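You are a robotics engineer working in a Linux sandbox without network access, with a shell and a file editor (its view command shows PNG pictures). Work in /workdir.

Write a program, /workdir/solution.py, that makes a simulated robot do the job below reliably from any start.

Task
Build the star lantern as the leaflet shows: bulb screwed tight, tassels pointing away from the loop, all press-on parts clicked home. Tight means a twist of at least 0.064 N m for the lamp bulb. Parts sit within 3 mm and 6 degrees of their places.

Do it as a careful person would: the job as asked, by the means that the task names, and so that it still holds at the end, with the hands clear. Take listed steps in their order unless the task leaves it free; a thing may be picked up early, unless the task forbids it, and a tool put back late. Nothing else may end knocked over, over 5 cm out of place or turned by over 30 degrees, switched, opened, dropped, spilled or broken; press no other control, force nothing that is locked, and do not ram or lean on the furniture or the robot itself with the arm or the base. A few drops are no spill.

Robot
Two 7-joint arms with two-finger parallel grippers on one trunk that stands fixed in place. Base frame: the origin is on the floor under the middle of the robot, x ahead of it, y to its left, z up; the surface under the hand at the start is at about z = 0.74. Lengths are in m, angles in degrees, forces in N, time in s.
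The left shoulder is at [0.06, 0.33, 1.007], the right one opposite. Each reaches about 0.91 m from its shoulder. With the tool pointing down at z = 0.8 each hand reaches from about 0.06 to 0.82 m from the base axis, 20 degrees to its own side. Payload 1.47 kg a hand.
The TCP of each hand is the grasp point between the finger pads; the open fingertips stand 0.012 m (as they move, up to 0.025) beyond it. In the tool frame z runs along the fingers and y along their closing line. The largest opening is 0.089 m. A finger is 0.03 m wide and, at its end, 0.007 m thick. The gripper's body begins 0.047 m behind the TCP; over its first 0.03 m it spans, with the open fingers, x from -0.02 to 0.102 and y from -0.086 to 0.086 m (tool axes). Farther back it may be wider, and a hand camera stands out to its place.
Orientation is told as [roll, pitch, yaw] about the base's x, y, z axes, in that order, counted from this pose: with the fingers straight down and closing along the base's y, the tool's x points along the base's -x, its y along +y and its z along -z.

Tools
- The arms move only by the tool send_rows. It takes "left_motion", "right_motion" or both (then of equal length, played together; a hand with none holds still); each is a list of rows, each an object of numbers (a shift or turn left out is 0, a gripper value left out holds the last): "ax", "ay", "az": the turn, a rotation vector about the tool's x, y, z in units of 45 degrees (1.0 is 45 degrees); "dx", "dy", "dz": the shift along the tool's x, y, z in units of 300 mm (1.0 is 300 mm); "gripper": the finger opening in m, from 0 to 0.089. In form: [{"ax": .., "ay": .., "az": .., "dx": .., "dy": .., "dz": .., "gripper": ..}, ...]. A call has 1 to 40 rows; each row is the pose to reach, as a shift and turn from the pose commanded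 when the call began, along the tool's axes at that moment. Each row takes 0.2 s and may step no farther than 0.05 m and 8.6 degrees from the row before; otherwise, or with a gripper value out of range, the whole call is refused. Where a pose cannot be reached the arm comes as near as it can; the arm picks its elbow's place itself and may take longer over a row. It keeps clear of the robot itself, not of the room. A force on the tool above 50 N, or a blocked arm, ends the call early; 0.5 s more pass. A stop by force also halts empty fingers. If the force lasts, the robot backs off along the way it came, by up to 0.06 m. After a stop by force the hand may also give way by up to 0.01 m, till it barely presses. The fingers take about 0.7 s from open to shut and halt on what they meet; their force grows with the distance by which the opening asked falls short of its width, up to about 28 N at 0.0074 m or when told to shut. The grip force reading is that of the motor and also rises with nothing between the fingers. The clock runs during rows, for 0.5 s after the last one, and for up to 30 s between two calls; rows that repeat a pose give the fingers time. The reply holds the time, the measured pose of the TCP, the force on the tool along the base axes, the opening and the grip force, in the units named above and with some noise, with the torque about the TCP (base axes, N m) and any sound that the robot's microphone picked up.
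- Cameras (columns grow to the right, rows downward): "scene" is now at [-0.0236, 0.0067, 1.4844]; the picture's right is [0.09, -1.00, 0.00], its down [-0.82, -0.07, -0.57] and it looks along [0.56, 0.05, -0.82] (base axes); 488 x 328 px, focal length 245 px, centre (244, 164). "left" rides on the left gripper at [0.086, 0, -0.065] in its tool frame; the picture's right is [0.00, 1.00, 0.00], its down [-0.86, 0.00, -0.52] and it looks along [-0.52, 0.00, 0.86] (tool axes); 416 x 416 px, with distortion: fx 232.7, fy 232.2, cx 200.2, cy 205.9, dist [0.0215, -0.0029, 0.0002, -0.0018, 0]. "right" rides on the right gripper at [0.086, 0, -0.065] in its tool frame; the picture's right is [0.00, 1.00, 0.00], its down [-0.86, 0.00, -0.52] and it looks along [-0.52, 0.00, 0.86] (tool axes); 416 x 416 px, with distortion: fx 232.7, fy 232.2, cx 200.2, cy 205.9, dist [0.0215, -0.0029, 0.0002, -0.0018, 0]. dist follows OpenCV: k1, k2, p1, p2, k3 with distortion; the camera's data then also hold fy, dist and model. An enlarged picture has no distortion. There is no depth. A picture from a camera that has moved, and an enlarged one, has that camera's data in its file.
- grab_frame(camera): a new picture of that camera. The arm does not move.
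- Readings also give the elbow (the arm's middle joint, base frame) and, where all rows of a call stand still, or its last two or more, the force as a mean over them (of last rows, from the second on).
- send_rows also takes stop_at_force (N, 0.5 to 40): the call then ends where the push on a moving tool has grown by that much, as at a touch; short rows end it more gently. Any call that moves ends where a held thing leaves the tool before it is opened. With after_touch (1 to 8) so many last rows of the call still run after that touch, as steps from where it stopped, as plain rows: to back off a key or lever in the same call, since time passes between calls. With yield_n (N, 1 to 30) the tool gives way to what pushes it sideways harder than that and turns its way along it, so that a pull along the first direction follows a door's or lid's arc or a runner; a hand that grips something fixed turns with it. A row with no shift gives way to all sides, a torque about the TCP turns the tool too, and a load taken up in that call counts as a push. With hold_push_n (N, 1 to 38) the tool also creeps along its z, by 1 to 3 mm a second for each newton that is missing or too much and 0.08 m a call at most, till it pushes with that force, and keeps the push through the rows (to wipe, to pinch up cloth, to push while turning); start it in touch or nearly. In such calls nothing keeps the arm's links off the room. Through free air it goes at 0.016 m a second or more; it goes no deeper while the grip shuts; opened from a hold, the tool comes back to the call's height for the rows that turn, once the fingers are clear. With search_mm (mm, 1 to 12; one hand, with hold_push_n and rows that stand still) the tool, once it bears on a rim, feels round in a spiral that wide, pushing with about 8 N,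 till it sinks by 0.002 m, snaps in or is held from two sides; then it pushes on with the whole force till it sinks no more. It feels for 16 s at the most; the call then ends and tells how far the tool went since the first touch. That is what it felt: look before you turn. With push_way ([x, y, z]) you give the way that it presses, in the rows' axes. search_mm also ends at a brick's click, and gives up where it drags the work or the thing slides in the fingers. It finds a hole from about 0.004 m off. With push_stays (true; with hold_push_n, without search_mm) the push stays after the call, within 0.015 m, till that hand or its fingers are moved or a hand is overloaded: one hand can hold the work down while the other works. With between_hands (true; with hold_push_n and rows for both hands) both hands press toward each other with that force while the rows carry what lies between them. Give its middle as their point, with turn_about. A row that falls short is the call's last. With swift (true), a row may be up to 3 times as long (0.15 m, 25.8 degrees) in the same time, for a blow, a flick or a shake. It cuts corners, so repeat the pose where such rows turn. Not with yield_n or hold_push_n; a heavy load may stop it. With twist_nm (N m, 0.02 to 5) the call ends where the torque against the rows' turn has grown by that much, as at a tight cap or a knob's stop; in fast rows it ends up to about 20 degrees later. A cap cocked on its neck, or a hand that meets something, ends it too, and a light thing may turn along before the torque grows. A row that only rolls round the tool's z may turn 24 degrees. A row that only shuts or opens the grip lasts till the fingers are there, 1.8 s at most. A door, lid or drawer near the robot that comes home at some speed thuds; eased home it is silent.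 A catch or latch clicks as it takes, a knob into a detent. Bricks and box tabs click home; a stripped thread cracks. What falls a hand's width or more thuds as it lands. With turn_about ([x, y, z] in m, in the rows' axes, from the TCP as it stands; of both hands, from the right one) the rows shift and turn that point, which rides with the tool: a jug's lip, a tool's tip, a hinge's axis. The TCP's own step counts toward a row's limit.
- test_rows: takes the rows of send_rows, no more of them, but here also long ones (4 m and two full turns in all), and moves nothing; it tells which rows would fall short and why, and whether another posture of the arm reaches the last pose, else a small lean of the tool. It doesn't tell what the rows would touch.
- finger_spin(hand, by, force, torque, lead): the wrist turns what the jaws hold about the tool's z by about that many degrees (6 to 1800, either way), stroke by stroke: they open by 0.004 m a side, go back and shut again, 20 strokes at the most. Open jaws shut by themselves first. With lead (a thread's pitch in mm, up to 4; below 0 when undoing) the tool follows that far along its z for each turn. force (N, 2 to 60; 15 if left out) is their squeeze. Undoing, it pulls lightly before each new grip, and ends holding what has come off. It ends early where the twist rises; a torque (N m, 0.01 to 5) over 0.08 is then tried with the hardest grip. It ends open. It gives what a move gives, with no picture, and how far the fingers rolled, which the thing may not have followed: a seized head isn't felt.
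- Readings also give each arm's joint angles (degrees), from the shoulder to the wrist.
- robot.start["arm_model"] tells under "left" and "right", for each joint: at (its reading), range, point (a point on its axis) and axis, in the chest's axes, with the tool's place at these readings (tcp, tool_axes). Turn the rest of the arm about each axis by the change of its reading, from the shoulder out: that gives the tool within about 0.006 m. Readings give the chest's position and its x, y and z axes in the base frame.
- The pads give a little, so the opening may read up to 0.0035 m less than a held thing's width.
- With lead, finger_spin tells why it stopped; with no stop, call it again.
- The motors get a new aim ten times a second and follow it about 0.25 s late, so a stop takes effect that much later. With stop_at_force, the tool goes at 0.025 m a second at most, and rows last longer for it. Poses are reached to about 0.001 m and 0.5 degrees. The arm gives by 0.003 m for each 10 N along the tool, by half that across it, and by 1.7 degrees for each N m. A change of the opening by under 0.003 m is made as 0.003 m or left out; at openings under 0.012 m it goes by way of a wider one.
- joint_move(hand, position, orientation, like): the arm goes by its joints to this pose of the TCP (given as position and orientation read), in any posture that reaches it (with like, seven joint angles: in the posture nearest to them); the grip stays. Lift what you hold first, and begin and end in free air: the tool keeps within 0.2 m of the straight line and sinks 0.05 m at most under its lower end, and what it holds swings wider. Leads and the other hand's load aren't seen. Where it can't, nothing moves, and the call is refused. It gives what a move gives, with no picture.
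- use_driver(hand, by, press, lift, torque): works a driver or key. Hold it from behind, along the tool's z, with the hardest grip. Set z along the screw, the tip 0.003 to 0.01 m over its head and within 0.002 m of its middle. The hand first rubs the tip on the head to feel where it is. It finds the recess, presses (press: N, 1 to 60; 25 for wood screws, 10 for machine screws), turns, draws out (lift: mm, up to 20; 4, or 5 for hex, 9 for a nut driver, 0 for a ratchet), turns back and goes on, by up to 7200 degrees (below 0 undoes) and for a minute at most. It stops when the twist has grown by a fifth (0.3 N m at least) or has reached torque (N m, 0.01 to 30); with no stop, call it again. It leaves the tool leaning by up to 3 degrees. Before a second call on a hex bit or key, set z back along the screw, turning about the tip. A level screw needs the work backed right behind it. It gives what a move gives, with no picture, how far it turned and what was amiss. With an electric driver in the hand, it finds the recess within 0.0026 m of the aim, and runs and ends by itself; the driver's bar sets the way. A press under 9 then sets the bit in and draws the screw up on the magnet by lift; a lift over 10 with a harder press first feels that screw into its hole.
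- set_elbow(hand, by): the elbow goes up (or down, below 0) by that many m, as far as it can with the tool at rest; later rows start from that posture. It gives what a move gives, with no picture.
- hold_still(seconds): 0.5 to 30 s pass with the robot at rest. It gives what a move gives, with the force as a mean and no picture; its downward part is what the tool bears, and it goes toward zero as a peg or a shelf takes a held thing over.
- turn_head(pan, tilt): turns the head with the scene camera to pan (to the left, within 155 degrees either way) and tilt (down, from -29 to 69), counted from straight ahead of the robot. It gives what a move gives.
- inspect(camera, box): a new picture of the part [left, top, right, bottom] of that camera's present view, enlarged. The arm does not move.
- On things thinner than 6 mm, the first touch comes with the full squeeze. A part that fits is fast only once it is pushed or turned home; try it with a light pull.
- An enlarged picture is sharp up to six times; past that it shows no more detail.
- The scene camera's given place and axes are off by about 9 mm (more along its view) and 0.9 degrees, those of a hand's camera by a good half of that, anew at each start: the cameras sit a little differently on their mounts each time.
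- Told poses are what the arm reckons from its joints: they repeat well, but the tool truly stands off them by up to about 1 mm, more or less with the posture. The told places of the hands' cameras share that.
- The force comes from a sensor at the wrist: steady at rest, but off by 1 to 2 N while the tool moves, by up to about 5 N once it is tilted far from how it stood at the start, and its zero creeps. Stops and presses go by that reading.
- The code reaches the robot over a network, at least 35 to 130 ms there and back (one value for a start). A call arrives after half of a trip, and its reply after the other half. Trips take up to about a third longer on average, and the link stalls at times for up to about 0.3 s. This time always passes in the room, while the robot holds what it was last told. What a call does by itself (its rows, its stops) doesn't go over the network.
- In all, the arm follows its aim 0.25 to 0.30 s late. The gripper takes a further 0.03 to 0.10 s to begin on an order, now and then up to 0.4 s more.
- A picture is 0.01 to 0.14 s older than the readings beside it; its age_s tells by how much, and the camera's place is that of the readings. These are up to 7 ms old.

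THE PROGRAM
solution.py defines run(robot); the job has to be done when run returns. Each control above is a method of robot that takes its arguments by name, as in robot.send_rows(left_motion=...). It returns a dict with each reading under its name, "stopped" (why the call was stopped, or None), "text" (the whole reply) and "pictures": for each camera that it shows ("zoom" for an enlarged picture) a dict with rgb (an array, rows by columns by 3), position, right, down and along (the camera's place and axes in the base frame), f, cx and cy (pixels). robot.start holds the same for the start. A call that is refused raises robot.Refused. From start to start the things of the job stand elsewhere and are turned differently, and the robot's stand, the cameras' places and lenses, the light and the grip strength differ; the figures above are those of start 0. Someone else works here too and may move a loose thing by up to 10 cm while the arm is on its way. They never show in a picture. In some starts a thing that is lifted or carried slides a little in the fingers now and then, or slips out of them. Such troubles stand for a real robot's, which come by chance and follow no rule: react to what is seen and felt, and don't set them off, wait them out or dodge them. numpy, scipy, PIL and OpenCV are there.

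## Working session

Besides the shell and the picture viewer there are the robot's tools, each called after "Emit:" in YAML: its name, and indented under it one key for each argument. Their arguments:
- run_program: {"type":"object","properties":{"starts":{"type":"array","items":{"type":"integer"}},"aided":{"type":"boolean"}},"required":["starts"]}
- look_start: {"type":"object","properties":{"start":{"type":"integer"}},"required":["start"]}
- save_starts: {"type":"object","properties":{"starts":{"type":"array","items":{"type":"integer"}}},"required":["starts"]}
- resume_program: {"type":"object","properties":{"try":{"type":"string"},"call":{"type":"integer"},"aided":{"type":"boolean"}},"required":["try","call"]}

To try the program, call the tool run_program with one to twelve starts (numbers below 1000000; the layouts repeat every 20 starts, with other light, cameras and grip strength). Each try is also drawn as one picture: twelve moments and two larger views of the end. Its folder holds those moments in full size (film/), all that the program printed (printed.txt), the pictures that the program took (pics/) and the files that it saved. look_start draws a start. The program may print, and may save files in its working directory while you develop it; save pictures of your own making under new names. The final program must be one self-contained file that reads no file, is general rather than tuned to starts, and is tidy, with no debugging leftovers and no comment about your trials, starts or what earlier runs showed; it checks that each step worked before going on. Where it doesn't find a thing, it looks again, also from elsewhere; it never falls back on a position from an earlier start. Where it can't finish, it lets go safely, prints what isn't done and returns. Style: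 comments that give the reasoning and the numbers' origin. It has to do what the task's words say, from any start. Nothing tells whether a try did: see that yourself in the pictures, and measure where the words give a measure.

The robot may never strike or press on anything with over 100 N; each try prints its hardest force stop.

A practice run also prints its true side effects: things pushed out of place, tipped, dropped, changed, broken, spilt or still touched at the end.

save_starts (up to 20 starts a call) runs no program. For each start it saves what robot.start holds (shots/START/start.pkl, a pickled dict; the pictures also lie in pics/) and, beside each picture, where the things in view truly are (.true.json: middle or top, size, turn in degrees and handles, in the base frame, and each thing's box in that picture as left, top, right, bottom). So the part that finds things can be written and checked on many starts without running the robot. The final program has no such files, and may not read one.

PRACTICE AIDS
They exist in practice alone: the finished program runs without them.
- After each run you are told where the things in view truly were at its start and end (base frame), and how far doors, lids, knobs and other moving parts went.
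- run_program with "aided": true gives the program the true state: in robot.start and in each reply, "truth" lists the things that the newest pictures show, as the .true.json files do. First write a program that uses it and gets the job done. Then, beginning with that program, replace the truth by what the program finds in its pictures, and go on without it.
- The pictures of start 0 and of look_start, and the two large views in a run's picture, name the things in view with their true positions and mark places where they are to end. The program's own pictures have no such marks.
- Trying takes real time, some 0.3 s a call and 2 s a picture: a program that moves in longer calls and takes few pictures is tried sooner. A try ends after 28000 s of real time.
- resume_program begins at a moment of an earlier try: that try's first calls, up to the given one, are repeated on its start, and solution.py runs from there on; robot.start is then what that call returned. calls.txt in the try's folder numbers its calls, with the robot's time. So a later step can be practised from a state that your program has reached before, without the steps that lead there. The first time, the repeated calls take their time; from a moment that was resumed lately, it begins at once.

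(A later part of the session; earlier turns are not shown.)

```bash
cd /workdir; cat dev/p4*.py dev/p5*.py
```

```text
# ---------------------------------------------------------------------------------------------
# Moving

class Chain:
    """An arm's kinematics, from the model that the robot gives."""

    def __init__(self, model, chest):
        self.zero, self.limits = np.array(model['at']), np.array(model['range'])
        self.points = apply(chest, model['point'])
        self.axes = np.array(model['axis']) @ chest[:3, :3].T
        self.axes /= norm(self.axes, axis=1, keepdims=True)
        self.tool = chest @ pose(model['tcp'], Rotation.from_matrix(np.array(model['tool_axes']).T).as_matrix())
        self.cross = np.array([np.cross(np.eye(3), axis) for axis in self.axes])

    def forward(self, joints):
        """The tool's pose and its Jacobian, with a radian counted as 0.2 m."""
        angles = np.radians(joints - self.zero)[:, None, None]
        turns = np.eye(3) + np.sin(angles) * self.cross + (1 - np.cos(angles)) * self.cross @ self.cross
        R, t = np.eye(3), np.zeros(3)
        points, axes = np.empty((2, 7, 3))
        for k in range(7):
            points[k], axes[k] = R @ self.points[k] + t, R @ self.axes[k]
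            R = R @ turns[k]
            t = points[k] - R @ self.points[k]
        T = pose(t, R) @ self.tool
        return T, np.c_[np.cross(axes, T[:3, 3] - points), 0.2 * axes].T

    def inverse(self, T, joints):
        """The joint angles for T near the given ones, or None. The third, the elbow's swivel, stays."""
        joints, free = np.array(joints, float), [0, 1, 3, 4, 5, 6]
        for _ in range(25):
            now, jacobian = self.forward(joints)
            miss = np.r_[(T - now)[:3, 3], 0.2 * Rotation.from_matrix(T[:3, :3] @ now[:3, :3].T).as_rotvec()]
            if norm(miss) < 0.2 * MM:
                return (joints + 180) % 360 - 180
            J = jacobian[:, free]
            change = np.degrees(np.linalg.solve(J.T @ J + 1e-5 * np.eye(6), J.T @ miss))
            joints[free] += change * min(1, 25 / np.abs(change).max())
        return None

    def strain(self, joints):
        """0 for an easy posture, rising toward joint limits and singular postures, where rows fail."""
        if joints is None:
            return np.inf
        room = np.minimum(joints - self.limits[:, 0], self.limits[:, 1] - joints).min()
        agility = np.linalg.svd(self.forward(joints)[1], compute_uv=False)[-1]
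        if room < 6 or agility < 0.03:
            return np.inf
        return max(0, 1 - room / 25) * 3 + max(0, 1 - agility / 0.075) * 5

    def posture(self, *poses):
        """The easiest elbow-up posture that reaches all poses in turn: its strain, and the first's angles."""
        wrists = [apply(T, -0.247 * Z) - self.points[0] for T in poses]  # the wrist is 0.247 m behind the TCP
        best = np.inf, None
        if max(map(norm, wrists)) > 0.76:
            return best
        for swivel in (0, 25, -25, 50, -50, 75, -75):
            if best[0] <= abs(swivel) / 50:
                break
            seed = np.array([np.sign(self.axes[0, 2]) * heading(wrists[0]) - swivel, 0, swivel, 130, 0, 50, 0])
            seed[6] = min(range(-180, 180, 60), key=lambda a: apart(self.forward(np.r_[seed[:6], a])[0], poses[0])[1])
            first = self.inverse(poses[0], seed)
            strain = self.strain(first)
            for T in poses[1:]:
                if strain < best[0]:
                    joints = self.inverse(T, first)
                    strain = max(strain, self.strain(joints))
                    if strain < np.inf and np.abs(joints - first).max() > 60:
                        strain = np.inf
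            if strain + abs(swivel) / 50 < best[0]:
                best = strain + abs(swivel) / 50, first
        return best


class Arm:
    """One arm. Rows count from the pose last commanded, not the one reached, so that is kept as aim."""

    def __init__(self, link, name):
        self.link, self.name, self.camera = link, name, Camera(link, name)
        chest = pose(link.start['chest position'], np.array(link.start['chest axes']).T)
        self.chain = Chain(link.start['arm_model'][name], chest)
        self.shoulder = self.chain.points[0]
        self.held = None  # the part in the fingers, and its pose in tool axes
        self.lost = None  # the part that last slipped out of them, and its pose at that moment
        self.read(link.start)
        self.aim = self.pose
        self.lens = inv(self.pose) @ self.camera.whole.told

    def read(self, reply):
        axes = Rotation.from_euler('xyz', reply[f'{self.name}_orientation'], degrees=True).as_matrix()
        self.pose = pose(reply[f'{self.name}_position'], axes) @ DOWN
        self.joints = np.array(reply[f'{self.name}_joint angles'])
        self.force = np.array(reply[f'{self.name}_wrist_force'])
        self.gap = reply[f'{self.name}_finger_gap']
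        self.stopped, self.text = reply['stopped'], reply['text']
        if self.held and (self.gap < 2 * MM or 'left the tool' in (self.stopped or '')):
            (part, grip), self.held, self.aim = self.held, None, self.pose
            self.lost = part, self.pose @ grip
            raise Trouble(f'the {part.name} slipped out of the fingers')

    def lowest(self, T):
        """The height of the lowest corner of the fingers, or of what they hold, with the tool at T."""
        corners = [fingers(round(self.gap / MM)).corners]
        if self.held:
            corners.append(apply(self.held[1], self.held[0].shape.corners))
        return apply(T, np.vstack(corners))[:, 2].min()

    def send(self, poses, gap=None, **options):
        rows = []
        for T in poses:
            numbers = motion(inv(self.aim) @ T) / np.repeat([0.3, np.pi / 4], 3)
            rows.append(dict(zip(('dx', 'dy', 'dz', 'ax', 'ay', 'az'), numbers.tolist())))
            if gap is not None:
                rows[-1]['gripper'] = float(gap)
        self.read(self.link.call('send_rows', **{f'{self.name}_motion': rows}, **options))
        self.aim = poses[-1]

    def slide(self, T, step=0.02, **options):
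        """Goes straight to T in rows of step. Returns False if a touch that was asked for ended it."""
        start = self.aim
        distance, angle = apart(start, T)
        count = int(np.clip(np.ceil(max(distance / step, angle / 5)), 1, 40))
        way = (T - start)[:3, 3]
        rotation = motion(inv(start) @ T)[3:]
        self.send([pose(way * t) @ start @ nudge(np.r_[0, 0, 0, rotation * t])
                   for t in np.arange(1, count + 1) / count], **options)
        touched = bool(self.stopped) and 'stop_at_force' in options and 'measured one' not in self.stopped
        if touched:  # the aim is left on the line, about where the tool got to
            share = (self.pose - start)[:3, 3] @ way / max(distance ** 2, 1e-9)
            self.aim = pose(way * share) @ start @ nudge(np.r_[0, 0, 0, rotation * np.clip(share, 0, 1)])
        elif self.stopped or apart(self.aim, self.pose)[0] > 20 * MM or 'out of reach' in self.text:
            self.aim = self.pose
            raise Trouble(f'the {self.name} arm could not follow: {self.stopped}')
        return not touched

    def swing(self, T, joints):
        """Goes to T by the joints."""
        angles = Rotation.from_matrix((T @ DOWN)[:3, :3]).as_euler('xyz', degrees=True)
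        self.read(self.link.call('joint_move', hand=self.name, position=T[:3, 3].tolist(),
                                 orientation=angles.tolist(), like=joints.tolist()))
        self.aim = T if apart(T, self.pose)[0] < 3 * MM else self.pose
        if self.aim is not T:
            raise Trouble(f'the {self.name} arm was stopped on its way: {self.stopped}')

    def lower(self, T, force=4):
        """Goes to T at 8 mm a second, slowly enough to stop gently at a touch. Returns False if it did."""
        return self.slide(T, 1.6 * MM, stop_at_force=force)

    def rise(self, height):
        """Goes straight up until all that the hand has is above that height."""
        if self.lowest(self.aim) < height - MM:
            self.slide(raised(self.aim, height - self.lowest(self.aim)))

    def set_gap(self, gap):
        if abs(gap - self.gap) > 3 * MM:
            self.send([self.aim], np.clip(gap, 0, 0.089))

    def let_go(self):
        self.held = None
        self.set_gap(self.gap + RELEASE)

    def bear_down(self, limit, idle):
        """Pushes down in steps until a snap or limit newtons over the idle force, then eases off."""
        snaps = self.link.snaps
        for _ in range(12):
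            lacking = limit - (self.force - idle)[2]
            if self.link.snaps > snaps or lacking < 2:
                break
            self.slide(raised(self.aim, -np.clip(0.3 * lacking, 1, 2.5) * MM), 1.3 * MM)  # it gives 0.3 mm a newton
        self.slide(raised(self.aim, (self.pose - self.aim)[2, 3]))

    def look(self, points=None):
        """A picture from the hand's camera: whole, or enlarged round the points."""
        place = self.pose @ self.lens @ self.camera.mount
        view = self.camera.look() if points is None else self.camera.zoom(points, place)
        view.blockers = [(fingers(round(self.gap / MM)), self.pose), (BODY, self.pose)]
        return view


# ---------------------------------------------------------------------------------------------
# What is where

@dataclass(eq=False)
class Thing:
    part: Part
    pose: np.ndarray

    @property
    def cloud(self):
        return apply(self.pose, self.part.shape.cloud)

    @property
    def middle(self):
        return apply(self.pose, self.part.shape.middle)


def right_way_up(views, part, T):
    """T, or T upside down: a rosette or the star looks much the same both ways, but for its hole."""
    def hole_seen(T):
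        facing = [view for view in views if apply(inv(T), view.eye)[2] > 0.3 * norm(view.eye - T[:3, 3])]
        return max((fit([view], HOLE, T, (1, 1, 0.1, 0.1, 0.1, 0.1), T[:3, :3], 1.5 * MM, least=8)[1] for view in facing),
                   default=0.5)

    if part in (SLAT, BEAD):  # these are the same both ways
        return T if T[2, 2] > -0.1 else part.flipped(T)
    return max(T, part.flipped(T), key=hole_seen) if part in (ROSETTE, STAR) else T


def locate(views, part, guesses, reach=4 * MM):
    """The best fit of a loose part from the guesses: its pose and score."""
    if part is not SLAT:
        return max((fit(views, part.shape, T, (3, 3, 1.5, 1.5, 1.5, 6), reach=reach) for T in guesses),
                   key=lambda result: result[1])
    # A slat may lie aslant or on its edge; where a view cannot tell, it is more likely to lie flat.
    middle, best = pose(SLAT.shape.middle), (guesses[0], 0)
    for roll, T in itertools.product((0, 90, 45, -45), guesses):
        T = T @ middle @ turn(X, roll - np.degrees(np.arctan2(T[2, 1], T[2, 2]))) @ inv(middle)
        result = settle(views, SLAT.shape, T, (4, 4, 4, 6 if roll % 90 else 0.1, 2, 0.9), 0.82)
        best = max(best, result, key=lambda result: result[1] + 0.04 * (result[0][2, 2] > 0.99))
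        if best[1] > 0.7:
            break
    return right_way_up(views, SLAT, best[0]), best[1]


class Table:
    """The lantern, the loose parts and whatever else stands in the way."""

    def __init__(self, arms):
        self.height, self.lantern, self.leaflet = TABLE, None, None
        self.fitted, self.loose, self.clutter = [], [], np.empty((0, 3))
        self.laid_out = []  # the parts as they lay at first: places where a part may be put down
        # Each arm stands on a column of about 0.07 m radius under its shoulder.
        self.walls = np.array([arm.shoulder + polar(0.075, a, z) for arm in arms
                               for a in range(0, 360, 10) for z in np.arange(-0.27, 0.08, 0.015)])

    def assembly(self):
        return [(FITTINGS, self.lantern)] + [(step.part.shape, self.lantern @ step.seat) for step in self.fitted]

    def obstacles(self, without=None):
        clouds = [self.walls, self.clutter] + [thing.cloud for thing in self.loose if thing is not without]
        if self.lantern is not None:
            clouds += [apply(T, shape.cloud) for shape, T in self.assembly() + [(BACK, self.lantern)]]
        return np.vstack(clouds)

    def clearance(self, T, gap, points, held=None):
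        """The room round a hand at T. What lies below the fingertips is left to the caller."""
        hand = fingers(round(gap / MM))
        local = apply(inv(T), points)
        beside = (points[:, 2] > apply(T, hand.corners)[:, 2].min()) & (norm(local, axis=1) < 0.14)
        room = min(hand.distance(local[beside]),
                   BULK.distance(local[norm(local + 0.15 * Z, axis=1) < 0.25]) - 5 * MM,
                   apply(T, BULK.corners)[:, 2].min() - self.height - MAT - 5 * MM)
        if held:
            part, G = held
            room = min(room, part.shape.distance(apply(inv(G), local[norm(local, axis=1) < 0.25])))
        return room

    # ----- the lantern

    def track_lantern(self, view, guess=None, play=(2, 2, 1, 0.2, 0.2, 1)):
        """The lantern's pose in a view that shows it within a few millimetres of the guess, or None."""
        guess = self.lantern if guess is None else guess
        others = view.blockers
        view.blockers = others + [(shape, guess @ inv(self.lantern) @ T) for shape, T in self.assembly()]
        T, found = fit([view], PRINT, guess, play, reach=2 * max(play[:2]) * MM)
        view.blockers = others
        return T if found > 0.55 else None

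    def find_lantern(self, view, play):
        """The lantern's pose wherever the view shows it, or None."""
        T = search_lantern(view, (0.15, -0.45), (0.9, 0.45), self.height + FACE)
        if T is None:
            return None
        if self.lantern is None:
            self.lantern = T
        T = self.track_lantern(view, T, play)
        if T is None:
            return None
        # The print repeats every 72 degrees; the posts, collars, pegs and slats don't.
        models = [(FITTINGS, np.eye(4))] + [(SLAT.shape, step.seat) for step in self.fitted if step.part is SLAT]
        return max((T @ turn(Z, 72 * k) for k in range(5)),
                   key=lambda U: sum(fit([view], shape, U @ seat, [0.01] * 6, reach=0)[1] for shape, seat in models))

    def balance(self, view):
        """Takes the camera's colour cast from the white halves of the printed star's points."""
        spots = apply(self.lantern, PRINT.whites)
        colours = view.sample(view.project(spots[view.sees(spots)])[None])[0]
        view.camera.white = view.camera.white * np.median(colours, axis=0)

    def on_lantern(self, points, margin=0.0):
        return norm((points - self.lantern[:3, 3])[..., :2], axis=-1) < DISC + margin

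    # ----- the rest

    def find_leaflet(self, view):
        """Marks the leaflet as a wall that rises from the first white behind the lantern."""
        centre = self.lantern[:3, 3]
        grid = level_grid(centre + [DISC + 0.025, -0.4, 0], centre + [0.42, 0.4, 0], self.height, 4 * MM)
        white = cv2.morphologyEx((view.chart(('white',), grid) > 0).astype(np.uint8), cv2.MORPH_CLOSE, np.ones((9, 9)))
        count, labels, stats, _ = cv2.connectedComponentsWithStats(white)
        if count > 1:
            sheet = labels == stats[1:, 4].argmax() + 1
            columns = np.flatnonzero(sheet.any(0))
            foot = grid[sheet.argmax(0)[columns], columns]
        else:
            foot = grid[0]
        wall = np.array([spot + [0.1 * z, 0, z] for spot in foot[::3] for z in np.arange(0, 0.3, 0.012)])
        self.walls = np.vstack([self.walls, wall])
        self.leaflet = np.vstack([foot + [x, y, 0] for x in (-0.008, 0.3) for y in (-0.008, 0.008)])

    def unexplained(self, view, grid):
        """Where a grid shows neither the lantern, the leaflet nor a part that is known already."""
        free = ~self.on_lantern(grid) & ~covered(view, [self.leaflet], grid)
        for shape, T in self.assembly() + [(thing.part.shape, thing.pose) for thing in self.loose]:
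            free &= ~covered(view, shape.placed(T), grid)
        return free

    def find_clutter(self, view, low, high):
        """The slats' rails and the bulb's cup are brown and about 14 mm high."""
        grid = level_grid(low, high, self.height + 10 * MM, 2 * MM)
        brown = (view.chart(('brown',), grid) > 0) & self.unexplained(view, grid) & ~self.on_lantern(grid, 0.025)
        brown = cv2.morphologyEx(brown.astype(np.uint8), cv2.MORPH_OPEN, np.ones((3, 3)))
        self.clutter = np.vstack([self.clutter, grid[::2, ::2][brown[::2, ::2] > 0] + 2 * MM * Z])

    def missing(self, part):
        """How many parts of a kind are still needed, but not known to lie anywhere."""
        return (sum(step.part is part for step in STEPS if step not in self.fitted)
                - sum(thing.part is part for thing in self.loose))

    def gather(self, *areas):
        """Searches for the missing parts. Each area is a view, and two corners of a rectangle."""
        for part in PARTS:
            if self.missing(part) <= 0:
                continue
            floor = self.height + (RAILS if part is SLAT else MAT / 2)
            fits = [locate([view], part, guesses) for view, low, high in areas
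                    for guesses in search_part(view, part, low, high, floor, functools.partial(self.unexplained, view))]
            for T, score in sorted(fits, key=lambda result: -result[1]):
                thing = Thing(part, T)
                twice = any(other.part is part and part.shape.distance(apply(inv(other.pose), thing.middle[None])) < 6 * MM
                            for other in self.loose)
                if score > 0.5 and self.missing(part) > 0 and not twice:
                    self.loose.append(thing)

    def identify(self, view, thing):
        """Searches for a known part anew: from afar, one end of it may have been taken for the other."""
        part, reach = thing.part, norm(np.ptp(thing.cloud, axis=0)) / 2 + 5 * MM
        self.loose.remove(thing)
        found = search_part(view, part, thing.middle - reach, thing.middle + reach, thing.cloud[:, 2].min(),
                            functools.partial(self.unexplained, view))
        self.loose.append(thing)
        guesses = [T for guesses in found for T in guesses if norm(apply(T, part.shape.middle) - thing.middle) < 0.025]
        T = right_way_up([view], part, locate([view], part, [thing.pose] + guesses)[0])
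        thing.pose = part.nearest(T, thing.pose) if T[:3, 2] @ thing.pose[:3, 2] > 0.9 else T

    def review(self, view, low, high):
        """Checks that the parts in a rectangle still lie as they did, and searches for those that don't."""
        for thing in list(self.loose):
            cloud = thing.cloud
            inside = ((cloud[:, :2] > low[:2]) & (cloud[:, :2] < high[:2])).all(1)
            if np.mean(inside & view.sees(cloud)) > 0.6:
                thing.pose, score = locate([view], thing.part, [thing.pose], 6 * MM)
                if score < 0.5:
                    self.loose.remove(thing)
        self.gather((view, low, high))

    def evidence(self, view, part):
        """For each pixel: 1 where a part that is not known yet shows, -1 where none does, 0 where one can't tell."""
        known = [Thing(step.part, self.lantern @ step.seat) for step in self.fitted] + self.loose
        alike = [self.leaflet] + FITTINGS.placed(self.lantern)
        alike += [apply(self.lantern, patch) for patch in PRINT.patches(part.colours)]
        hiding = [piece for shape, T in view.blockers for piece in shape.placed(T)]
        for thing in known:
            (alike if set(thing.part.colours) & set(part.colours) else hiding).extend(thing.part.shape.placed(thing.pose))
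        chart = np.where(coloured(view.raw / view.camera.white, part.colours), 1, view.mask(hiding) - 1.0) * ~view.mask(alike)
        return np.pad(chart[1:-1, 1:-1], 1)

    def find_fallen(self, part, views, spot):
        """Searches several views for a part that may lie anyhow, on the lantern too."""
        low, high = np.r_[spot[:2] - 0.18, self.height + 2 * MM], np.r_[spot[:2] + 0.18, self.height + 0.09]
        guesses = search_space(views, [self.evidence(view, part) for view in views], part.shape, low, high)
        if part in (BULB, SHADE, TASSEL):
            guesses += [part.flipped(T) for T in guesses]
        fits = [fit(views, part.shape, T, (3, 3, 3, 10, 10, 10), reach=4 * MM) for T in guesses]
        for T, _ in sorted(fits, key=lambda result: -result[1])[:2]:
            T, score = settle(views, part.shape, T, (3, 3, 3, 8, 8, 8), 0.75)
            thing = Thing(part, right_way_up(views, part, T))
            if score > 0.45 and thing.cloud[:, 2].min() > self.height - 5 * MM:
                self.loose.append(thing)
                return

    def in_place(self, step, T):
        """Whether a part at T is on its posts, peg or socket, with nothing left to do but press or screw it."""
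        seat = self.lantern @ step.seat
        ends = np.array([[-0.119, 0, 0], [0.119, 0, 0]]) if step.part is SLAT else np.zeros((1, 3))
        off = step.part.nearest(inv(seat) @ T, np.eye(4))
        shifts = apply(off, ends) - ends
        highest = 3 * MM if step.part in (SLAT, BEAD) else step.entry - 2 * MM
        return bool(norm(shifts[:, :2], axis=1).max() < 2.5 * MM and -3 * MM < shifts[:, 2].min() and shifts[:, 2].max() < highest
                    and off[2, 2] > np.cos(np.radians(10)) and abs(heading(off[:, 0])) < 4.5)
```

```bash
cd /workdir; sed -n 1,290p dev/p6*.py
```

```text
# ---------------------------------------------------------------------------------------------
# The job

@dataclass
class Plan:
    cost: float
    arm: Arm = None
    thing: Thing = None
    grip: np.ndarray = None     # the tool's pose in the part's axes
    lookout: np.ndarray = None  # from where the hand first looks at it
    joints: np.ndarray = None


def grown(points, margin):
    return np.vstack([points + margin * side * axis for axis in (X, Y, Z) for side in (1, -1)])


def deepened(part, hold, lying):
    """Moves the pads over the hold as far as they go without touching the table or the lantern."""
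    floors = (lying, apply(lying, part.shape.corners)[:, 2].min() + min(part.bare, 2 * MM)), (np.eye(4), part.bare)
    reach = part.width / 2 / MM + 8

    def depth(x):
        tips = block((x - 16, x + 16), (-reach, reach), (0,))
        return min(12 * MM, *((apply(T @ hold, tips)[:, 2].min() - floor) / -(T @ hold)[2, 2] for T, floor in floors))

    x = max((0, -5, 5, -10, 10), key=lambda x: depth(x) - 0.2 * abs(x) * MM)
    return hold @ pose([x * MM, 0, depth(x) - fingertip(part.width)])


class Job:
    def __init__(self, robot):
        self.link = Link(robot)
        self.arms = self.left, self.right = Arm(self.link, 'left'), Arm(self.link, 'right')
        self.table = Table(self.arms)
        self.scene = Camera(self.link, 'scene')
        self.parked = set()

    # ----- getting about

    def headroom(self, arm, T, points):
        """The room that a travelling hand has at T, with what it holds. It keeps 40 mm off the table."""
        return min(self.table.clearance(T, arm.gap, points, arm.held), arm.lowest(T) - self.table.height - 0.04,
                   fingers(round(arm.gap / MM)).distance(apply(inv(T), points)))

    def way_is_clear(self, arm, postures, points):
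        """Whether the hand passes everything by 20 mm as the joints turn evenly from posture to posture.

        Only close to the first and the last it may have as little room as it has there.
        """
        ends = [arm.chain.forward(postures[k])[0] for k in (0, -1)]
        rooms = [self.headroom(arm, T, points) - 2 * MM for T in ends]
        for start, end in itertools.pairwise(postures):
            count = int(np.abs(end - start).max() / 3) + 3
            path = [arm.chain.forward(joints)[0] for joints in np.linspace(start, end, count)]
            places = np.array([T[:3, 3] for T in path])
            if (norm(places - np.linspace(places[0], places[-1], count), axis=1).max() > 0.18
                    or places[:, 2].min() < places[[0, -1], 2].min() - 0.04):
                return False  # joint_move would take another way than this one
            for T in path:
                needed = min(0.02, *(room + 0.2 * apart(T, U)[0] for room, U in zip(rooms, ends)))
                if self.headroom(arm, T, points) < needed:
                    return False
        return True

    def travel(self, arm, T, joints):
        """Takes the hand to T in that posture: straight if it can, else higher up or nearer the robot."""
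        self.parked.discard(arm)
        points = self.table.obstacles()
        for up, back in ((0, 0), (0.04, 0), (0.1, 0), (0.1, 0.1), (0.2, 0.15), (0.2, 0.25)):
            legs = []
            for U, near in ((arm.aim, arm.joints), (T, joints)):
                out = (U[:3, 3] - arm.shoulder) * [1, 1, 0]
                U = pose(up * Z - out / norm(out) * np.clip(norm(out) - 0.35, 0, back)) @ U
                legs.append((U, arm.chain.inverse(U, near)))
            legs = [leg for leg in legs if up and arm.chain.strain(leg[1]) < np.inf] + [(T, joints)]
            for pieces in (1, 2, 3):
                way, start = [], arm.joints
                for U, end in legs:
                    share = pieces if np.abs(end - start).max() > 45 else 1
                    way += [(arm.chain.forward(q)[0], q) for q in np.linspace(start, end, share + 1)[1:-1]] + [(U, end)]
                    start = end
                if self.way_is_clear(arm, [arm.joints] + [q for _, q in way], points):
                    for U, q in way:
                        arm.swing(U, q)
                    return
        raise Trouble(f'no clear way for the {arm.name} arm')

    def choose(self, arm, options, start=None):
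        """The cheapest of (cost, poses) options, with the posture's strain and the way there added."""
        start = arm.joints if start is None else start
        best = np.inf, None, None
        for cost, poses in sorted(options, key=lambda option: option[0]):
            if cost >= best[0]:
                break
            strain, joints = arm.chain.posture(*poses)
            if joints is not None and cost + strain + np.abs(joints - start).max() / 200 < best[0]:
                best = cost + strain + np.abs(joints - start).max() / 200, poses, joints
        return best

    def visit(self, arm, poses):
        """Takes the hand to the easiest of the poses."""
        points = self.table.obstacles()
        _, chosen, joints = self.choose(arm, [(0, [T]) for T in poses if self.table.clearance(T, arm.gap, points) > 0.02])
        if chosen is None:
            raise Trouble(f'out of the {arm.name} arm\'s reach')
        self.travel(arm, chosen[0], joints)

    def park(self, arm):
        """Beside its own shoulder a hand is out of the other's way and out of the head's view."""
        if arm not in self.parked:
            spot = [0.15, 1.85 * arm.shoulder[1], self.table.height + 0.26]
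            self.visit(arm, [pose(spot) @ turn(Z, a) @ DOWN for a in range(0, 360, 45)])
            self.parked.add(arm)

    def use(self, arm):
        self.park(self.left if arm is self.right else self.right)

    def facing(self, arm, target, distance, yaw, tilt=0):
        """The tool's pose in which its camera looks at the target from that distance."""
        T = turn(Z, yaw) @ turn(Y, tilt) @ DOWN
        return pose(target - apply(T @ arm.lens, distance * Z)) @ T

    # ----- learning the scene

    def scene_view(self, low, high):
        corners = block((low[0], high[0]), (low[1], high[1]), (self.table.height,)) / MM
        return self.scene.zoom(corners, self.scene.whole.place)

    def calibrate(self, arm):
        """Finds how the hand's camera sits on its mount: from all sides it must show the same lantern."""
        self.use(arm)
        table, sightings = self.table, []
        centre = table.lantern[:3, 3]
        outward = heading(centre - arm.shoulder)
        for yaw, lean in ((60, 0), (120, 30), (180, 0), (240, 30), (300, 0), (90, -15), (270, -15)):
            try:
                self.visit(arm, [self.facing(arm, centre, 0.26, outward + yaw, lean)])
            except Trouble:
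                continue
            view = arm.look()
            T = table.find_lantern(view, (4, 4, 8, 1, 1, 2))
            if T is not None:
                sightings.append((view, T))
            if len(sightings) == 5:
                break
        if len(sightings) < 3:
            raise Trouble('the lantern was not seen from enough sides')
        # Each view tells the lantern's turn by itself; the one that most of them agree on holds.
        view, first = min(sightings, key=lambda a: sum(apart(a[1], b[1])[1] for b in sightings))
        marks = PRINT.star[::2]
        seen = [apply(inv(view.place) @ min((T @ turn(Z, 72 * k) for k in range(5)), key=lambda U: apart(U, first)[1]), marks)
                for view, T in sightings]

        def lantern(x):
            return pose(x[6:9]) @ turn(Z, x[9])

        def misses(x):
            rows = [apply(view.told @ nudge(x[:6]), points) - apply(lantern(x), marks)
                    for (view, _), points in zip(sightings, seen)]
            return np.r_[np.ravel(rows), [x[8] - table.height - FACE] * 4] / MM

        x = np.r_[np.zeros(6), first[:3, 3], heading(first[:, 0])]
        for loss in ('soft_l1', 'cauchy'):  # the second pass disregards a view that went wrong
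            x = least_squares(misses, x, loss=loss, x_scale='jac').x
        arm.camera.mount, table.lantern = nudge(x[:6]), lantern(x)
        table.balance(view)

    def prepare(self):
        table = self.table
        for arm in self.arms:
            self.park(arm)
        self.link.call('turn_head', pan=0, tilt=55)
        self.scene.look()
        first = self.scene_view((0.25, -0.35), (0.85, 0.35))
        seen = table.lantern = table.find_lantern(first, (5, 5, 10, 1, 1, 2))
        if seen is None:
            raise Trouble('the lantern was not found')
        view = self.scene_view(seen[:3, 3] - [0.2, 0.3, 0], seen[:3, 3] + [0.42, 0.3, 0])
        table.balance(view)
        table.find_leaflet(view)
        for arm in self.arms:
            self.calibrate(arm)
        # The head's camera is set right by the lantern as the hands have measured it.
        seen = min((seen @ turn(Z, 72 * k) for k in range(5)), key=lambda U: apart(U, table.lantern)[1])
        self.scene.mount = inv(first.told) @ table.lantern @ inv(seen) @ first.told
        for area in self.survey():
            table.find_clutter(*area)

    def survey(self):
        """Searches the table with the head's camera."""
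        for arm in self.arms:
            self.park(arm)
        areas = [(self.scene_view(low, high), low, high) for low, high in
                 (((0.2, 0.05), (0.88, 0.7)), ((0.2, -0.33), (0.88, 0.33)), ((0.2, -0.7), (0.88, -0.05)))]
        self.table.gather(*areas)
        return areas

    def find(self, part, near=None):
        """Makes sure that a part of this kind is known: it may have been moved, or be hidden from the head."""
        table = self.table
        spots = [np.array([x, y, table.height]) for x in (0.3, 0.52, 0.74) for y in (-0.55, -0.3, 0, 0.3, 0.55)]
        start = np.array([0.25, 0.55 if part is SLAT else -0.55, table.height]) if near is None else near
        spots.sort(key=lambda spot: norm(spot - start))
        for spot in [near] * (near is not None) + [None] + spots:
            if any(thing.part is part for thing in table.loose):
                return
            if spot is None:
                self.survey()
                continue
            arm = self.left if spot[1] > 0.05 else self.right
            try:
                self.use(arm)
                self.visit(arm, [self.facing(arm, spot, 0.28, yaw, lean) for yaw in range(0, 360, 45) for lean in (10, 30)])
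            except Trouble:
                continue
            table.review(arm.look(), spot - 0.2, spot + 0.2)
        if not any(thing.part is part for thing in table.loose):
            raise Trouble(f'no {part.name} was found')

    def see_lantern(self, view):
        """The lantern slides at a light push, so it is measured anew each time."""
        table = self.table
        T = table.track_lantern(view)
        if T is None:
            T = table.find_lantern(view, (3, 3, 1, 0.2, 0.2, 2))
        if T is None:
            raise Trouble('the lantern is not where it was')
        table.lantern = T

    # ----- planning a grip

    def room_cost(self, T, gap, points):
        room = self.table.clearance(T, gap, points)
        return 4 * max(0, 1 - room / (10 * MM)) ** 2 if room > 0 else np.inf

    def hover(self, T, step):
        """The pose above T at which the part is carried: its underside 22 mm higher than the shade's peg."""
        return raised(T, 85 * MM - step.seat[2, 3])

    def seatings(self, step, grip, points):
        """The options for putting a part in its place with that grip."""
        options = []
        for spin in step.part.turns():
            T = self.table.lantern @ step.seat @ spin @ grip
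            options.append((self.room_cost(T, step.part.width + RELEASE, points), [self.hover(T, step), T]))
        return options

    def plan(self, arm, thing, step):
        """The best way for this arm to take the thing so that it can go straight to its place."""
        part, points = thing.part, self.table.obstacles(without=thing)
        options = []
        for rank, hold in enumerate(part.holds):
            for spin, lean in itertools.product(part.spins, range(-72, 73, 8)):
                grip = pose(np.array(hold) * MM) @ turn(Z, spin) @ turn(Y, lean) @ DOWN
                for variant in part.turns():
                    T = thing.pose @ variant @ grip
                    if tilt(T) < 46 and abs(T[2, 1]) < 0.55:
                        options.append((0.3 * rank + (tilt(T) / 25) ** 2 + (lean / 40) ** 2, variant, grip))
        best, placings = Plan(np.inf), {}
        for cost, variant, hold in sorted(options, key=lambda option: option[0]):
            if cost >= best.cost:
                break
            grip = deepened(part, hold, thing.pose @ variant)
            T = thing.pose @ variant @ grip
            cost += self.room_cost(T, part.width + OPENING, points)
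            if cost >= best.cost:
                continue
            aside = T[:3, 1] * np.sign(T[:3, 1] @ (arm.shoulder - T[:3, 3]))
            lookout = pose(0.11 * Z + 0.05 * aside) @ T
            cost, _, joints = self.choose(arm, [(cost + self.room_cost(lookout, 0.089, points), [lookout, T])])
            if cost >= best.cost:
                continue
            if id(hold) not in placings:
                placings[id(hold)] = self.choose(arm, self.seatings(step, grip, points), joints)[0]
            if cost + placings[id(hold)] < best.cost:
                best = Plan(cost + placings[id(hold)], arm, thing, variant @ grip, lookout, joints)
        return best

    def best_plan(self, step):
        best = Plan(np.inf)
        things = [thing for thing in self.table.loose if thing.part is step.part]
        # Level ones go first, and of those the nearest, which clears the way to the others.
        things.sort(key=lambda thing: norm(thing.middle - self.table.lantern[:3, 3]) - thing.pose[2, 2])
        for thing in things:
            for arm in sorted(self.arms, key=lambda arm: norm(arm.shoulder - thing.middle)):
                best = min(best, self.plan(arm, thing, step), key=lambda plan: plan.cost)
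                if best.cost < 7:
```

```bash
cd /workdir; sed -n 290,540p dev/p6*.py; cat dev/hook.py dev/build.py dev/lg.sh
```

```text
                if best.cost < 7:
                    return best
        if best.thing is None:
            raise Trouble(f'no way to take a {step.part.name}')
        return best

    # ----- taking

    def approach(self, step):
        """Brings a hand over a part for the step. Returns the plan, and the view that bore it out."""
        table, part, near = self.table, step.part, None
        for _ in range(5):
            self.find(part, near)
            plan = self.best_plan(step)
            arm, thing = plan.arm, plan.thing
            self.use(arm)
            arm.set_gap(part.width + OPENING)
            self.travel(arm, plan.lookout, plan.joints)
            before, near = thing.pose, thing.middle
            reach = np.array([0.15, 0.15, 0]) if part is SLAT else np.array([0.1, 0.1, 0])
            view = arm.look(np.array([near + reach * [x, y, 0] for x in (-1, 1) for y in (-1, 1)]))
            table.review(view, near - 1.4 * reach, near + 1.4 * reach)
            if thing in table.loose and part is not SLAT:
                table.identify(view, thing)
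            distance, angle = apart(before, thing.pose)
            if thing in table.loose and distance < 0.02 and angle < 15:
                return plan, view
        raise Trouble(f'the {part.name} did not stay put')

    def take(self, step):
        plan, wide = self.approach(step)
        arm, thing, part = plan.arm, plan.thing, step.part
        above = thing.cloud[:, 2].max() + 0.02 - arm.lowest(thing.pose @ plan.grip)
        arm.slide(raised(thing.pose @ plan.grip, above))
        close = arm.look(grown(thing.cloud, 8 * MM))
        before = thing.pose
        thing.pose, score = locate([wide, close], part, [thing.pose], 2 * MM)
        if score < 0.45 or apart(before, thing.pose)[1] > 15:
            raise Trouble(f'the {part.name} lies otherwise than it seemed')
        T = thing.pose @ plan.grip
        arm.slide(raised(T, above - 0.015))
        if not arm.lower(T):
            if (arm.pose - T)[2, 3] > 3 * MM:
                raise Trouble(f'the fingers met something beside the {part.name}')
            arm.slide(raised(T, (arm.pose - T)[2, 3] + MM))  # they were on the table
        arm.set_gap(0)
        if abs(arm.gap - part.width + 1.5 * MM) > 3.5 * MM:
            arm.set_gap(part.width + OPENING)
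            raise Trouble(f'the fingers missed the {part.name}')
        grip = inv(arm.pose) @ thing.pose
        grip[1, 3] = inv(plan.grip)[1, 3]  # the pads draw the part to the middle between them
        arm.held, self.origin = (part, grip), thing.pose
        self.table.loose.remove(thing)
        arm.slide(raised(arm.aim, 0.07))
        return arm

    def put_back(self, arm):
        """Lays the held part down where it was taken from."""
        part, grip = arm.held
        T = self.origin @ inv(grip)
        _, poses, joints = self.choose(arm, [(0, [raised(T, 0.07), T])])
        if poses is None:
            raise Trouble(f'no way to put the {part.name} back')
        self.travel(arm, poses[0], joints)
        arm.slide(raised(T, 0.03))
        arm.lower(T)
        self.table.loose.append(Thing(part, arm.pose @ grip))
        arm.let_go()

    # ----- fitting

    def measure_held(self, arm):
        """Finds how the part sits in the fingers: it may have slid or turned between the pads."""
        part, grip = arm.held
        view = arm.look(grown(apply(arm.pose @ grip, part.shape.cloud), 10 * MM))
        axes, best = arm.pose[:3, :3], (None, 0)
        slides = itertools.product((0, 6, -6), (0, 6, -6, 12), (0, 8, -8, 16, -16))
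        for x, z, angle in sorted(slides, key=norm):
            T = arm.pose @ pose(np.array([x, 0, z]) * MM) @ turn(Y, angle) @ grip
            T, _ = fit([view], part.shape, T, (1.5, 1.5, 1, 2, 3, 2), axes, 4 * MM)
            best = max(best, fit([view], part.shape, T, (1, 1, 0.7, 1, 1, 1), axes, 1.5 * MM), key=lambda result: result[1])
            if best[1] > 0.62:
                break
        if best[1] < 0.45:
            raise Trouble(f'the {part.name} is not seen in the fingers')
        arm.held = part, inv(arm.pose) @ best[0]
        return view

    def take_aim(self, arm, step):
        """Brings the held part over its place. Returns the tool's pose that seats it."""
        part = step.part
        for _ in range(4):
            view = self.measure_held(arm)
            grip = arm.held[1]
            if part is not SLAT:
                view = arm.look()
            view.blockers = view.blockers + [(part.shape, arm.pose @ grip)]
            self.see_lantern(view)
            T = part.nearest(self.table.lantern @ step.seat, arm.pose @ grip) @ inv(grip)
            distance, angle = apart(self.hover(T, step), arm.aim)
            if distance < 0.015 and angle < 6:  # from farther off the errors would not drop out
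                return T
            self.go_over(arm, step)
        raise Trouble(f'the {part.name} does not stay over its place')

    def go_over(self, arm, step):
        _, poses, joints = self.choose(arm, self.seatings(step, inv(arm.held[1]), self.table.obstacles()))
        if poses is None:
            raise Trouble(f'no way to the place of the {step.name}')
        self.travel(arm, poses[0], joints)

    def insert(self, arm, step):
        """Lowers the held part over its post, peg or socket. Returns the force on the tool in free air.

        The chamfers catch a miss of about 1.3 mm, so after a miss it tries that much to one side. Along
        the camera's view, the tool's x, the measurement is least sure.
        """
        self.go_over(arm, step)
        for x, y in ((0, 0), (0, 0), (1.3, 0), (-1.3, 0), (0, 1.3), (0, -1.3), (2.6, 0), (-2.6, 0)):
            T = self.take_aim(arm, step)
            across = T[:3, 1] * [1, 1, 0]
            T = pose((x * np.cross(across, Z) + y * across) * MM) @ T
            arm.slide(raised(T, step.entry + 4 * MM))
            idle = arm.force
            arm.lower(raised(T, -2 * MM))
            if (arm.pose - T)[2, 3] < step.entry - 2.5 * MM:
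                return idle
            arm.slide(self.hover(T, step))
        raise Trouble(f'the {step.name} does not go on')

    def place(self, arm, step):
        snaps = self.link.snaps
        idle = self.insert(arm, step)
        if step.part.crown and self.link.snaps == snaps:
            arm.bear_down(16, idle)  # more would push it through the fingers
        arm.let_go()
        arm.slide(self.hover(arm.aim, step))

    def check(self, arm, step):
        """Makes sure that the part sits on its post, peg or socket. Returns its pose relative to its seat."""
        part, view = step.part, arm.look()
        self.see_lantern(view)
        seat = self.table.lantern @ step.seat
        view.blockers += self.table.assembly()[1:]
        T, score = max((fit([view], part.shape, raised(seat, height), (0.3, 0.3, 2, 0.5, 0.5, 3))
                        for height in (0, 4 * MM)), key=lambda result: result[1])
        return inv(seat) @ T, score

    def press(self, arm, step):
        """Presses a part home with the fingertips. The task names up to 35 N for that."""
        height, gap = step.part.crown
        crown, points = apply(self.table.lantern @ step.seat, height * Z), self.table.obstacles()
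        points = points[norm((points - crown)[:, :2], axis=1) > 8 * MM]
        points = points[(points[:, 2] > crown[2] + MM) | (norm((points - crown)[:, :2], axis=1) > 26 * MM)]
        options = []
        for yaw, lean in itertools.product(range(0, 360, 30), (0, 10, -10, 20, -20, 30, -30)):
            R = turn(Z, heading(arm.aim[:, 1]) - 90 + yaw) @ turn(Y, lean) @ DOWN
            T = pose(crown - apply(R, [-np.sign(lean) * PAD, 0, fingertip(gap)])) @ R
            options.append((abs(lean) / 8 + self.room_cost(T, gap, points), [raised(T, 0.035), raised(T, -0.015), T]))
        _, poses, joints = self.choose(arm, options)
        if poses is None:
            raise Trouble(f'no way to press the {step.name}')
        arm.set_gap(gap)
        self.travel(arm, poses[0], joints)
        idle = arm.force
        arm.slide(raised(poses[2], 0.014))
        arm.lower(raised(poses[2], -3 * MM))
        arm.bear_down(42, idle)
        arm.slide(self.hover(poses[2], step))

    def screw(self, step):
        """Takes the standing bulb from above and turns it until the twist rises."""
        table = self.table
        # The pads cover the globe's straight part when the fingertips are 24 mm above the bulb's tip.
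        spot = apply(table.lantern @ step.seat, (29 * MM + fingertip(BULB.width)) * Z)
        options = [(0, [pose(spot + 0.05 * Z) @ turn(Z, yaw) @ DOWN, pose(spot) @ turn(Z, yaw) @ DOWN])
                   for yaw in range(0, 360, 30)]
        arm, (_, poses, joints) = min(((arm, self.choose(arm, options)) for arm in self.arms), key=lambda option: option[1][0])
        if poses is None:
            raise Trouble('the socket is out of reach')
        self.use(arm)
        arm.set_gap(BULB.width + 16 * MM)
        self.travel(arm, poses[0], joints)
        self.see_lantern(arm.look())
        T = pose(apply(table.lantern @ step.seat, (29 * MM + fingertip(BULB.width)) * Z), arm.aim[:3, :3])
        arm.slide(raised(T, 0.03))
        if not arm.lower(T):
            raise Trouble('the fingers met the bulb')
        for _ in range(5):
            arm.read(self.link.call('finger_spin', hand=arm.name, by=360, force=20, torque=0.075, lead=2.5))
            arm.aim = arm.pose
            if 'twist' in (arm.stopped or ''):
                break
        else:
            raise Trouble('the bulb does not get tight')
        arm.set_gap(BULB.width + 12 * MM)
        arm.slide(raised(arm.aim, 0.06))
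        return arm

    def fit_part(self, step):
        arm = self.take(step)
        snaps = self.link.snaps
        self.place(arm, step)
        self.check(arm, step)
        self.table.fitted.append(step)
        if step.part is BULB:
            arm = self.screw(step)
            self.check(arm, step)
        elif step.part.crown and self.link.snaps == snaps:
            self.press(arm, step)
            self.check(arm, step)

    def recover(self):
        """Gets the hands clear and empty, and looks at everything anew."""
        table = self.table
        for arm in self.arms:
            arm.rise(table.height + 0.1)
            if arm.held:
                self.put_back(arm)
                arm.rise(table.height + 0.1)
            arm.lost = None
        for area in self.survey():
            table.review(*area)

    def build(self):
        for step in STEPS[len(self.table.fitted):]:
            for _ in range(4):
                try:
                    self.fit_part(step)
                    break
                except Trouble as trouble:
                    print(f'{step.name}: {trouble}')
                    if step in self.table.fitted:
                        raise
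                    self.recover()
            else:
                raise Trouble(f'gave up on the {step.name}')


def run(robot):
    job = Job(robot)
    job.prepare()
    job.build()
    for arm in job.arms:
        job.park(arm)
# ======================= dev harness =======================
import pickle, time, os, traceback
from PIL import Image
np.set_printoptions(precision=2, suppress=True, linewidth=200)
class Spy:
    def __init__(s, r, n=0): s._r=r; s.n=n; s.start=r.start; s.Refused=r.Refused; s.truth={}; s.clock=0; s.last=None
    def __getattr__(s, name):
        f=getattr(s._r,name)
        def g(**kw):
            s.n+=1; rep=f(**kw); s.last=rep; s.clock=rep.get('clock',s.clock)
            if 'truth' in rep and name in('inspect','grab_frame'): s.truth=rep['truth']
            if name=='inspect':
                p=rep['pictures']['zoom']; s.pic=(s.n,kw['camera'],p)
            extra=[l for l in rep['text'].split('\n') if l.startswith('heard')]
            if name in('send_rows','finger_spin','joint_move'):
                h=kw.get('hand') or ('left' if 'left_motion' in kw else 'right')
                open('calls.log','a').write(f"{s.n} {s.clock:.1f} {name} {h} {np.array(rep[h+'_position'])*1000} {rep[h+'_orientation']} F{rep[h+'_wrist_force']} T{rep[h+'_torque']} gap {rep[h+'_finger_gap']} {kw.get('stop_at_force','')} {(rep['stopped'] or '')[:170]} {extra or ''} {rep.get('fingers rolled','')}\n")
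            if extra: log('   ',*extra)
            return rep
        return g
def log(*a): open('log.txt','a').write(f'[{SPY.n} {SPY.clock:.0f}s] '+' '.join(map(str,a))+'\n')
def six(T): return np.r_[T[:3,3]/MM, Rotation.from_matrix(T[:3,:3]).as_euler('xyz',degrees=True)].round(2)
def draw(view, items, sc=2):
    im = cv2.resize(view.raw, None, fx=sc, fy=sc, interpolation=cv2.INTER_CUBIC)
    for shape, T in items:
        P, _ = shape.outline(apply(inv(T), view.eye)); P=apply(T,P)
        for u, v in view.project(P[view.sees(P)]):
            cv2.circle(im, (int(((u + .5) * sc - .5) * 16), int(((v + .5) * sc - .5) * 16)), 12, (0, 255, 255), -1, cv2.LINE_AA, 4)
    return im
SHARED={'FITTINGS':FITTINGS,'BACK':BACK,'HOLE':HOLE,'BODY':BODY,'PRINT':PRINT,**{p.name:p for p in PARTS},**{p.name+'.shape':p.shape for p in PARTS},**{'step '+s.name:s for s in STEPS}}
CLASSES={c.__name__:c for c in (Job,Link,Arm,Chain,Camera,View,Table,Thing,Shape,Plan)}
class Pk(pickle.Pickler):
    def persistent_id(s,o):
        if isinstance(o,Spy): return 'robot'
        if isinstance(o,type) and CLASSES.get(o.__name__) is o: return 'class '+o.__name__
        if isinstance(o,(Shape,Part,Step,Print)):
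            for k,v in SHARED.items():
                if v is o: return k
    def reducer_override(s,o):
        if type(o).__name__ in CLASSES and not isinstance(o,type): return object.__new__,(type(o),),o.__dict__
        return NotImplemented
class Unpk(pickle.Unpickler):
    def persistent_load(s,k): return globals().get('SPY') if k=='robot' else CLASSES[k[6:]] if k.startswith('class ') else SHARED[k]
def save(o,name):
    with open(name,'wb') as f: Pk(f).dump(o)
def restore(name): return Unpk(open(name,'rb')).load()
def wrap(cls,name,after=None,before=None):
    f=getattr(cls,name)
    def g(self,*a,**k):
        c=before(self,*a,**k) if before else None
        r=f(self,*a,**k)
        if after: after(self,r,c,*a,**k)
        return r
    setattr(cls,name,g)
def instrument():
    global fit
    of=fit; LAST=[]
    def fit(views,model,T,*a,**k):
        r=of(views,model,T,*a,**k); LAST.append((views,model,T,r)); return r
    def shot(tag,view,items):
        save((view,items),f'v{SPY.n:03d}_{tag}.pkl')
    def plan_done(j,p,c,step):
        log('plan',step.name,p.arm.name,f'cost {p.cost:.1f} at',six(p.thing.pose),'grip',six(p.grip@DOWN),f'tilt {tilt(p.thing.pose@p.grip):.0f} cpu {time.time()-c:.1f}')
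    wrap(Job,'best_plan',plan_done,lambda j,s:time.time())
    def held(j,r,c,arm):
        v,m,T0,(T,sc)=LAST[-1]; T=arm.pose@arm.held[1]; L=[x[3][1] for x in LAST if x[0][0] is r]; log(f'held {max(L[1::2]):.2f} n={len(L)//2} change',six(inv(c)@arm.held[1]),'gap',arm.gap); shot('held',v[0],[(m,T)])
    wrap(Job,'measure_held',held,lambda j,arm:arm.held[1])
    def lant(j,r,c,view):
        sc=[x[3][1] for x in LAST if x[1] is PRINT][-1]; log(f'lantern {sc:.2f} change',six(inv(c)@j.table.lantern)); LAST.clear()
    wrap(Job,'see_lantern',lant,lambda j,view:j.table.lantern)
    def chk(j,r,c,arm,step):
        v,m,T0,_=LAST[-1]; log(f'check {step.name} {r[1]:.2f}',six(r[0])); shot('check',v[0],[(m,j.table.lantern@step.seat@r[0])])
    wrap(Job,'check',chk)
    def low(arm,r,c,T,force=4): log('  lower',r,'short by',(arm.pose-T)[:3,3]/MM,'F',arm.force)
    wrap(Arm,'lower',low)
    def bear(arm,r,c,limit,idle): log('  bear',limit,'went',(arm.pose-c)[:3,3]/MM,'F',arm.force)
    wrap(Arm,'bear_down',bear,lambda arm,*a:arm.pose)
    wrap(Table,'gather',lambda t,r,c,*a:(log('gathered',[(x.part.name,(x.middle*1000).round().tolist()) for x in t.loose if x not in c],'missing',[p.name for p in PARTS if t.missing(p)>0]) if any(x not in c for x in t.loose) else None),lambda t,*a:list(t.loose))
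    oi=Trouble.__init__
    def ti(self,*a):
        log('TROUBLE',*a,traceback.extract_stack()[-2].name,*(f'{x[3][1]:.2f}' for x in LAST[-3:])); oi(self,*a)
        if LAST: shot('trouble',LAST[-1][0][-1],[(LAST[-1][1],LAST[-1][3][0])])
    Trouble.__init__=ti
    def start(j,step):
        log('=====',step.name,f'real {time.time()-T0:.0f}'); save(j,f'job{SPY.n:03d}.pkl')
    wrap(Job,'fit_part',None,start)
    wrap(Job,'prepare',lambda j,r,c:log('prepared',six(j.table.lantern),[six(a.camera.mount) for a in j.arms]))
def final(robot):
    t=robot.grab_frame(camera='scene').get('truth')
    if not t: return
    back=[x for x in t if x['name']=='lantern back'][0]; L=pose(back['centre'])@turn(Z,back['yaw']+90)@pose((-.011,0,-.016))
    names={'star slat':SLAT,'rosette':ROSETTE,'tassel':TASSEL,'centre star':STAR,'lamp shade':SHADE,'lamp bulb':BULB,'spacer bead':BEAD}
    out=[]
    for st in STEPS:
        c=apply(L@st.seat,st.part.shape.middle); xs=[x for x in t if names.get(x['name']) is st.part]
        if not xs: out.append(f'{st.name}:unseen'); continue
        x=min(xs,key=lambda x:norm(x['centre']-c)); d=(x['centre']-c)/MM
        yaw=(x['yaw']-back['yaw']+{SLAT:-90-heading(st.seat[:,0])}.get(st.part,0)); p={SLAT:180,STAR:72,ROSETTE:30,TASSEL:360}.get(st.part)
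        out.append(f"{st.name}:{d.round().astype(int).tolist()}"+(f"y{(yaw+p/2)%p-p/2:.0f}" if p else '')+(f"t{x['tilt']}" if x['tilt'] else ''))
    log('FINAL',' '.join(out).replace(', ',','))
_run=run
RESUME=None
def run(robot):
    global SPY,T0
    T0=time.time(); SPY=Spy(robot); instrument()
    try:
        if RESUME:
            SPY.n=int(RESUME.split('job')[-1][:-4]); job=restore(RESUME)
            Job.__new__=lambda cls,*a:job; Job.__init__=lambda *a:None; Job.prepare=lambda self:None
        _run(SPY)
    except Exception: log(traceback.format_exc()[-400:]); print('EXC')
    final(robot)
    log('end',f'real {time.time()-T0:.0f}')
import sys,glob
src=''.join(open(f).read() for f in sorted(glob.glob('/workdir/dev/p[0-9]_*.py')))
for h in sys.argv[1:]:
    if h.endswith('.pkl'): src+=f'\nRESUME="/workdir/{h}"\n'
    else: src+='\n\n'+open(f'/workdir/dev/{h}.py').read()
open('/workdir/solution.py','w').write(src)
compile(src,'solution.py','exec')
#!/bin/bash
# compact log: lg.sh run [from-step]
sed -n "/===== ${2:-}/,\$p" runs/$1/log.txt | grep -v "lantern 0\.[89]" | sed -E 's/ +/ /g; s/\[ /[/g; s/ \]/]/g; s/([0-9]\.[0-9])[0-9]([] ])/\1\2/g' | cut -c1-${3:-150}
```

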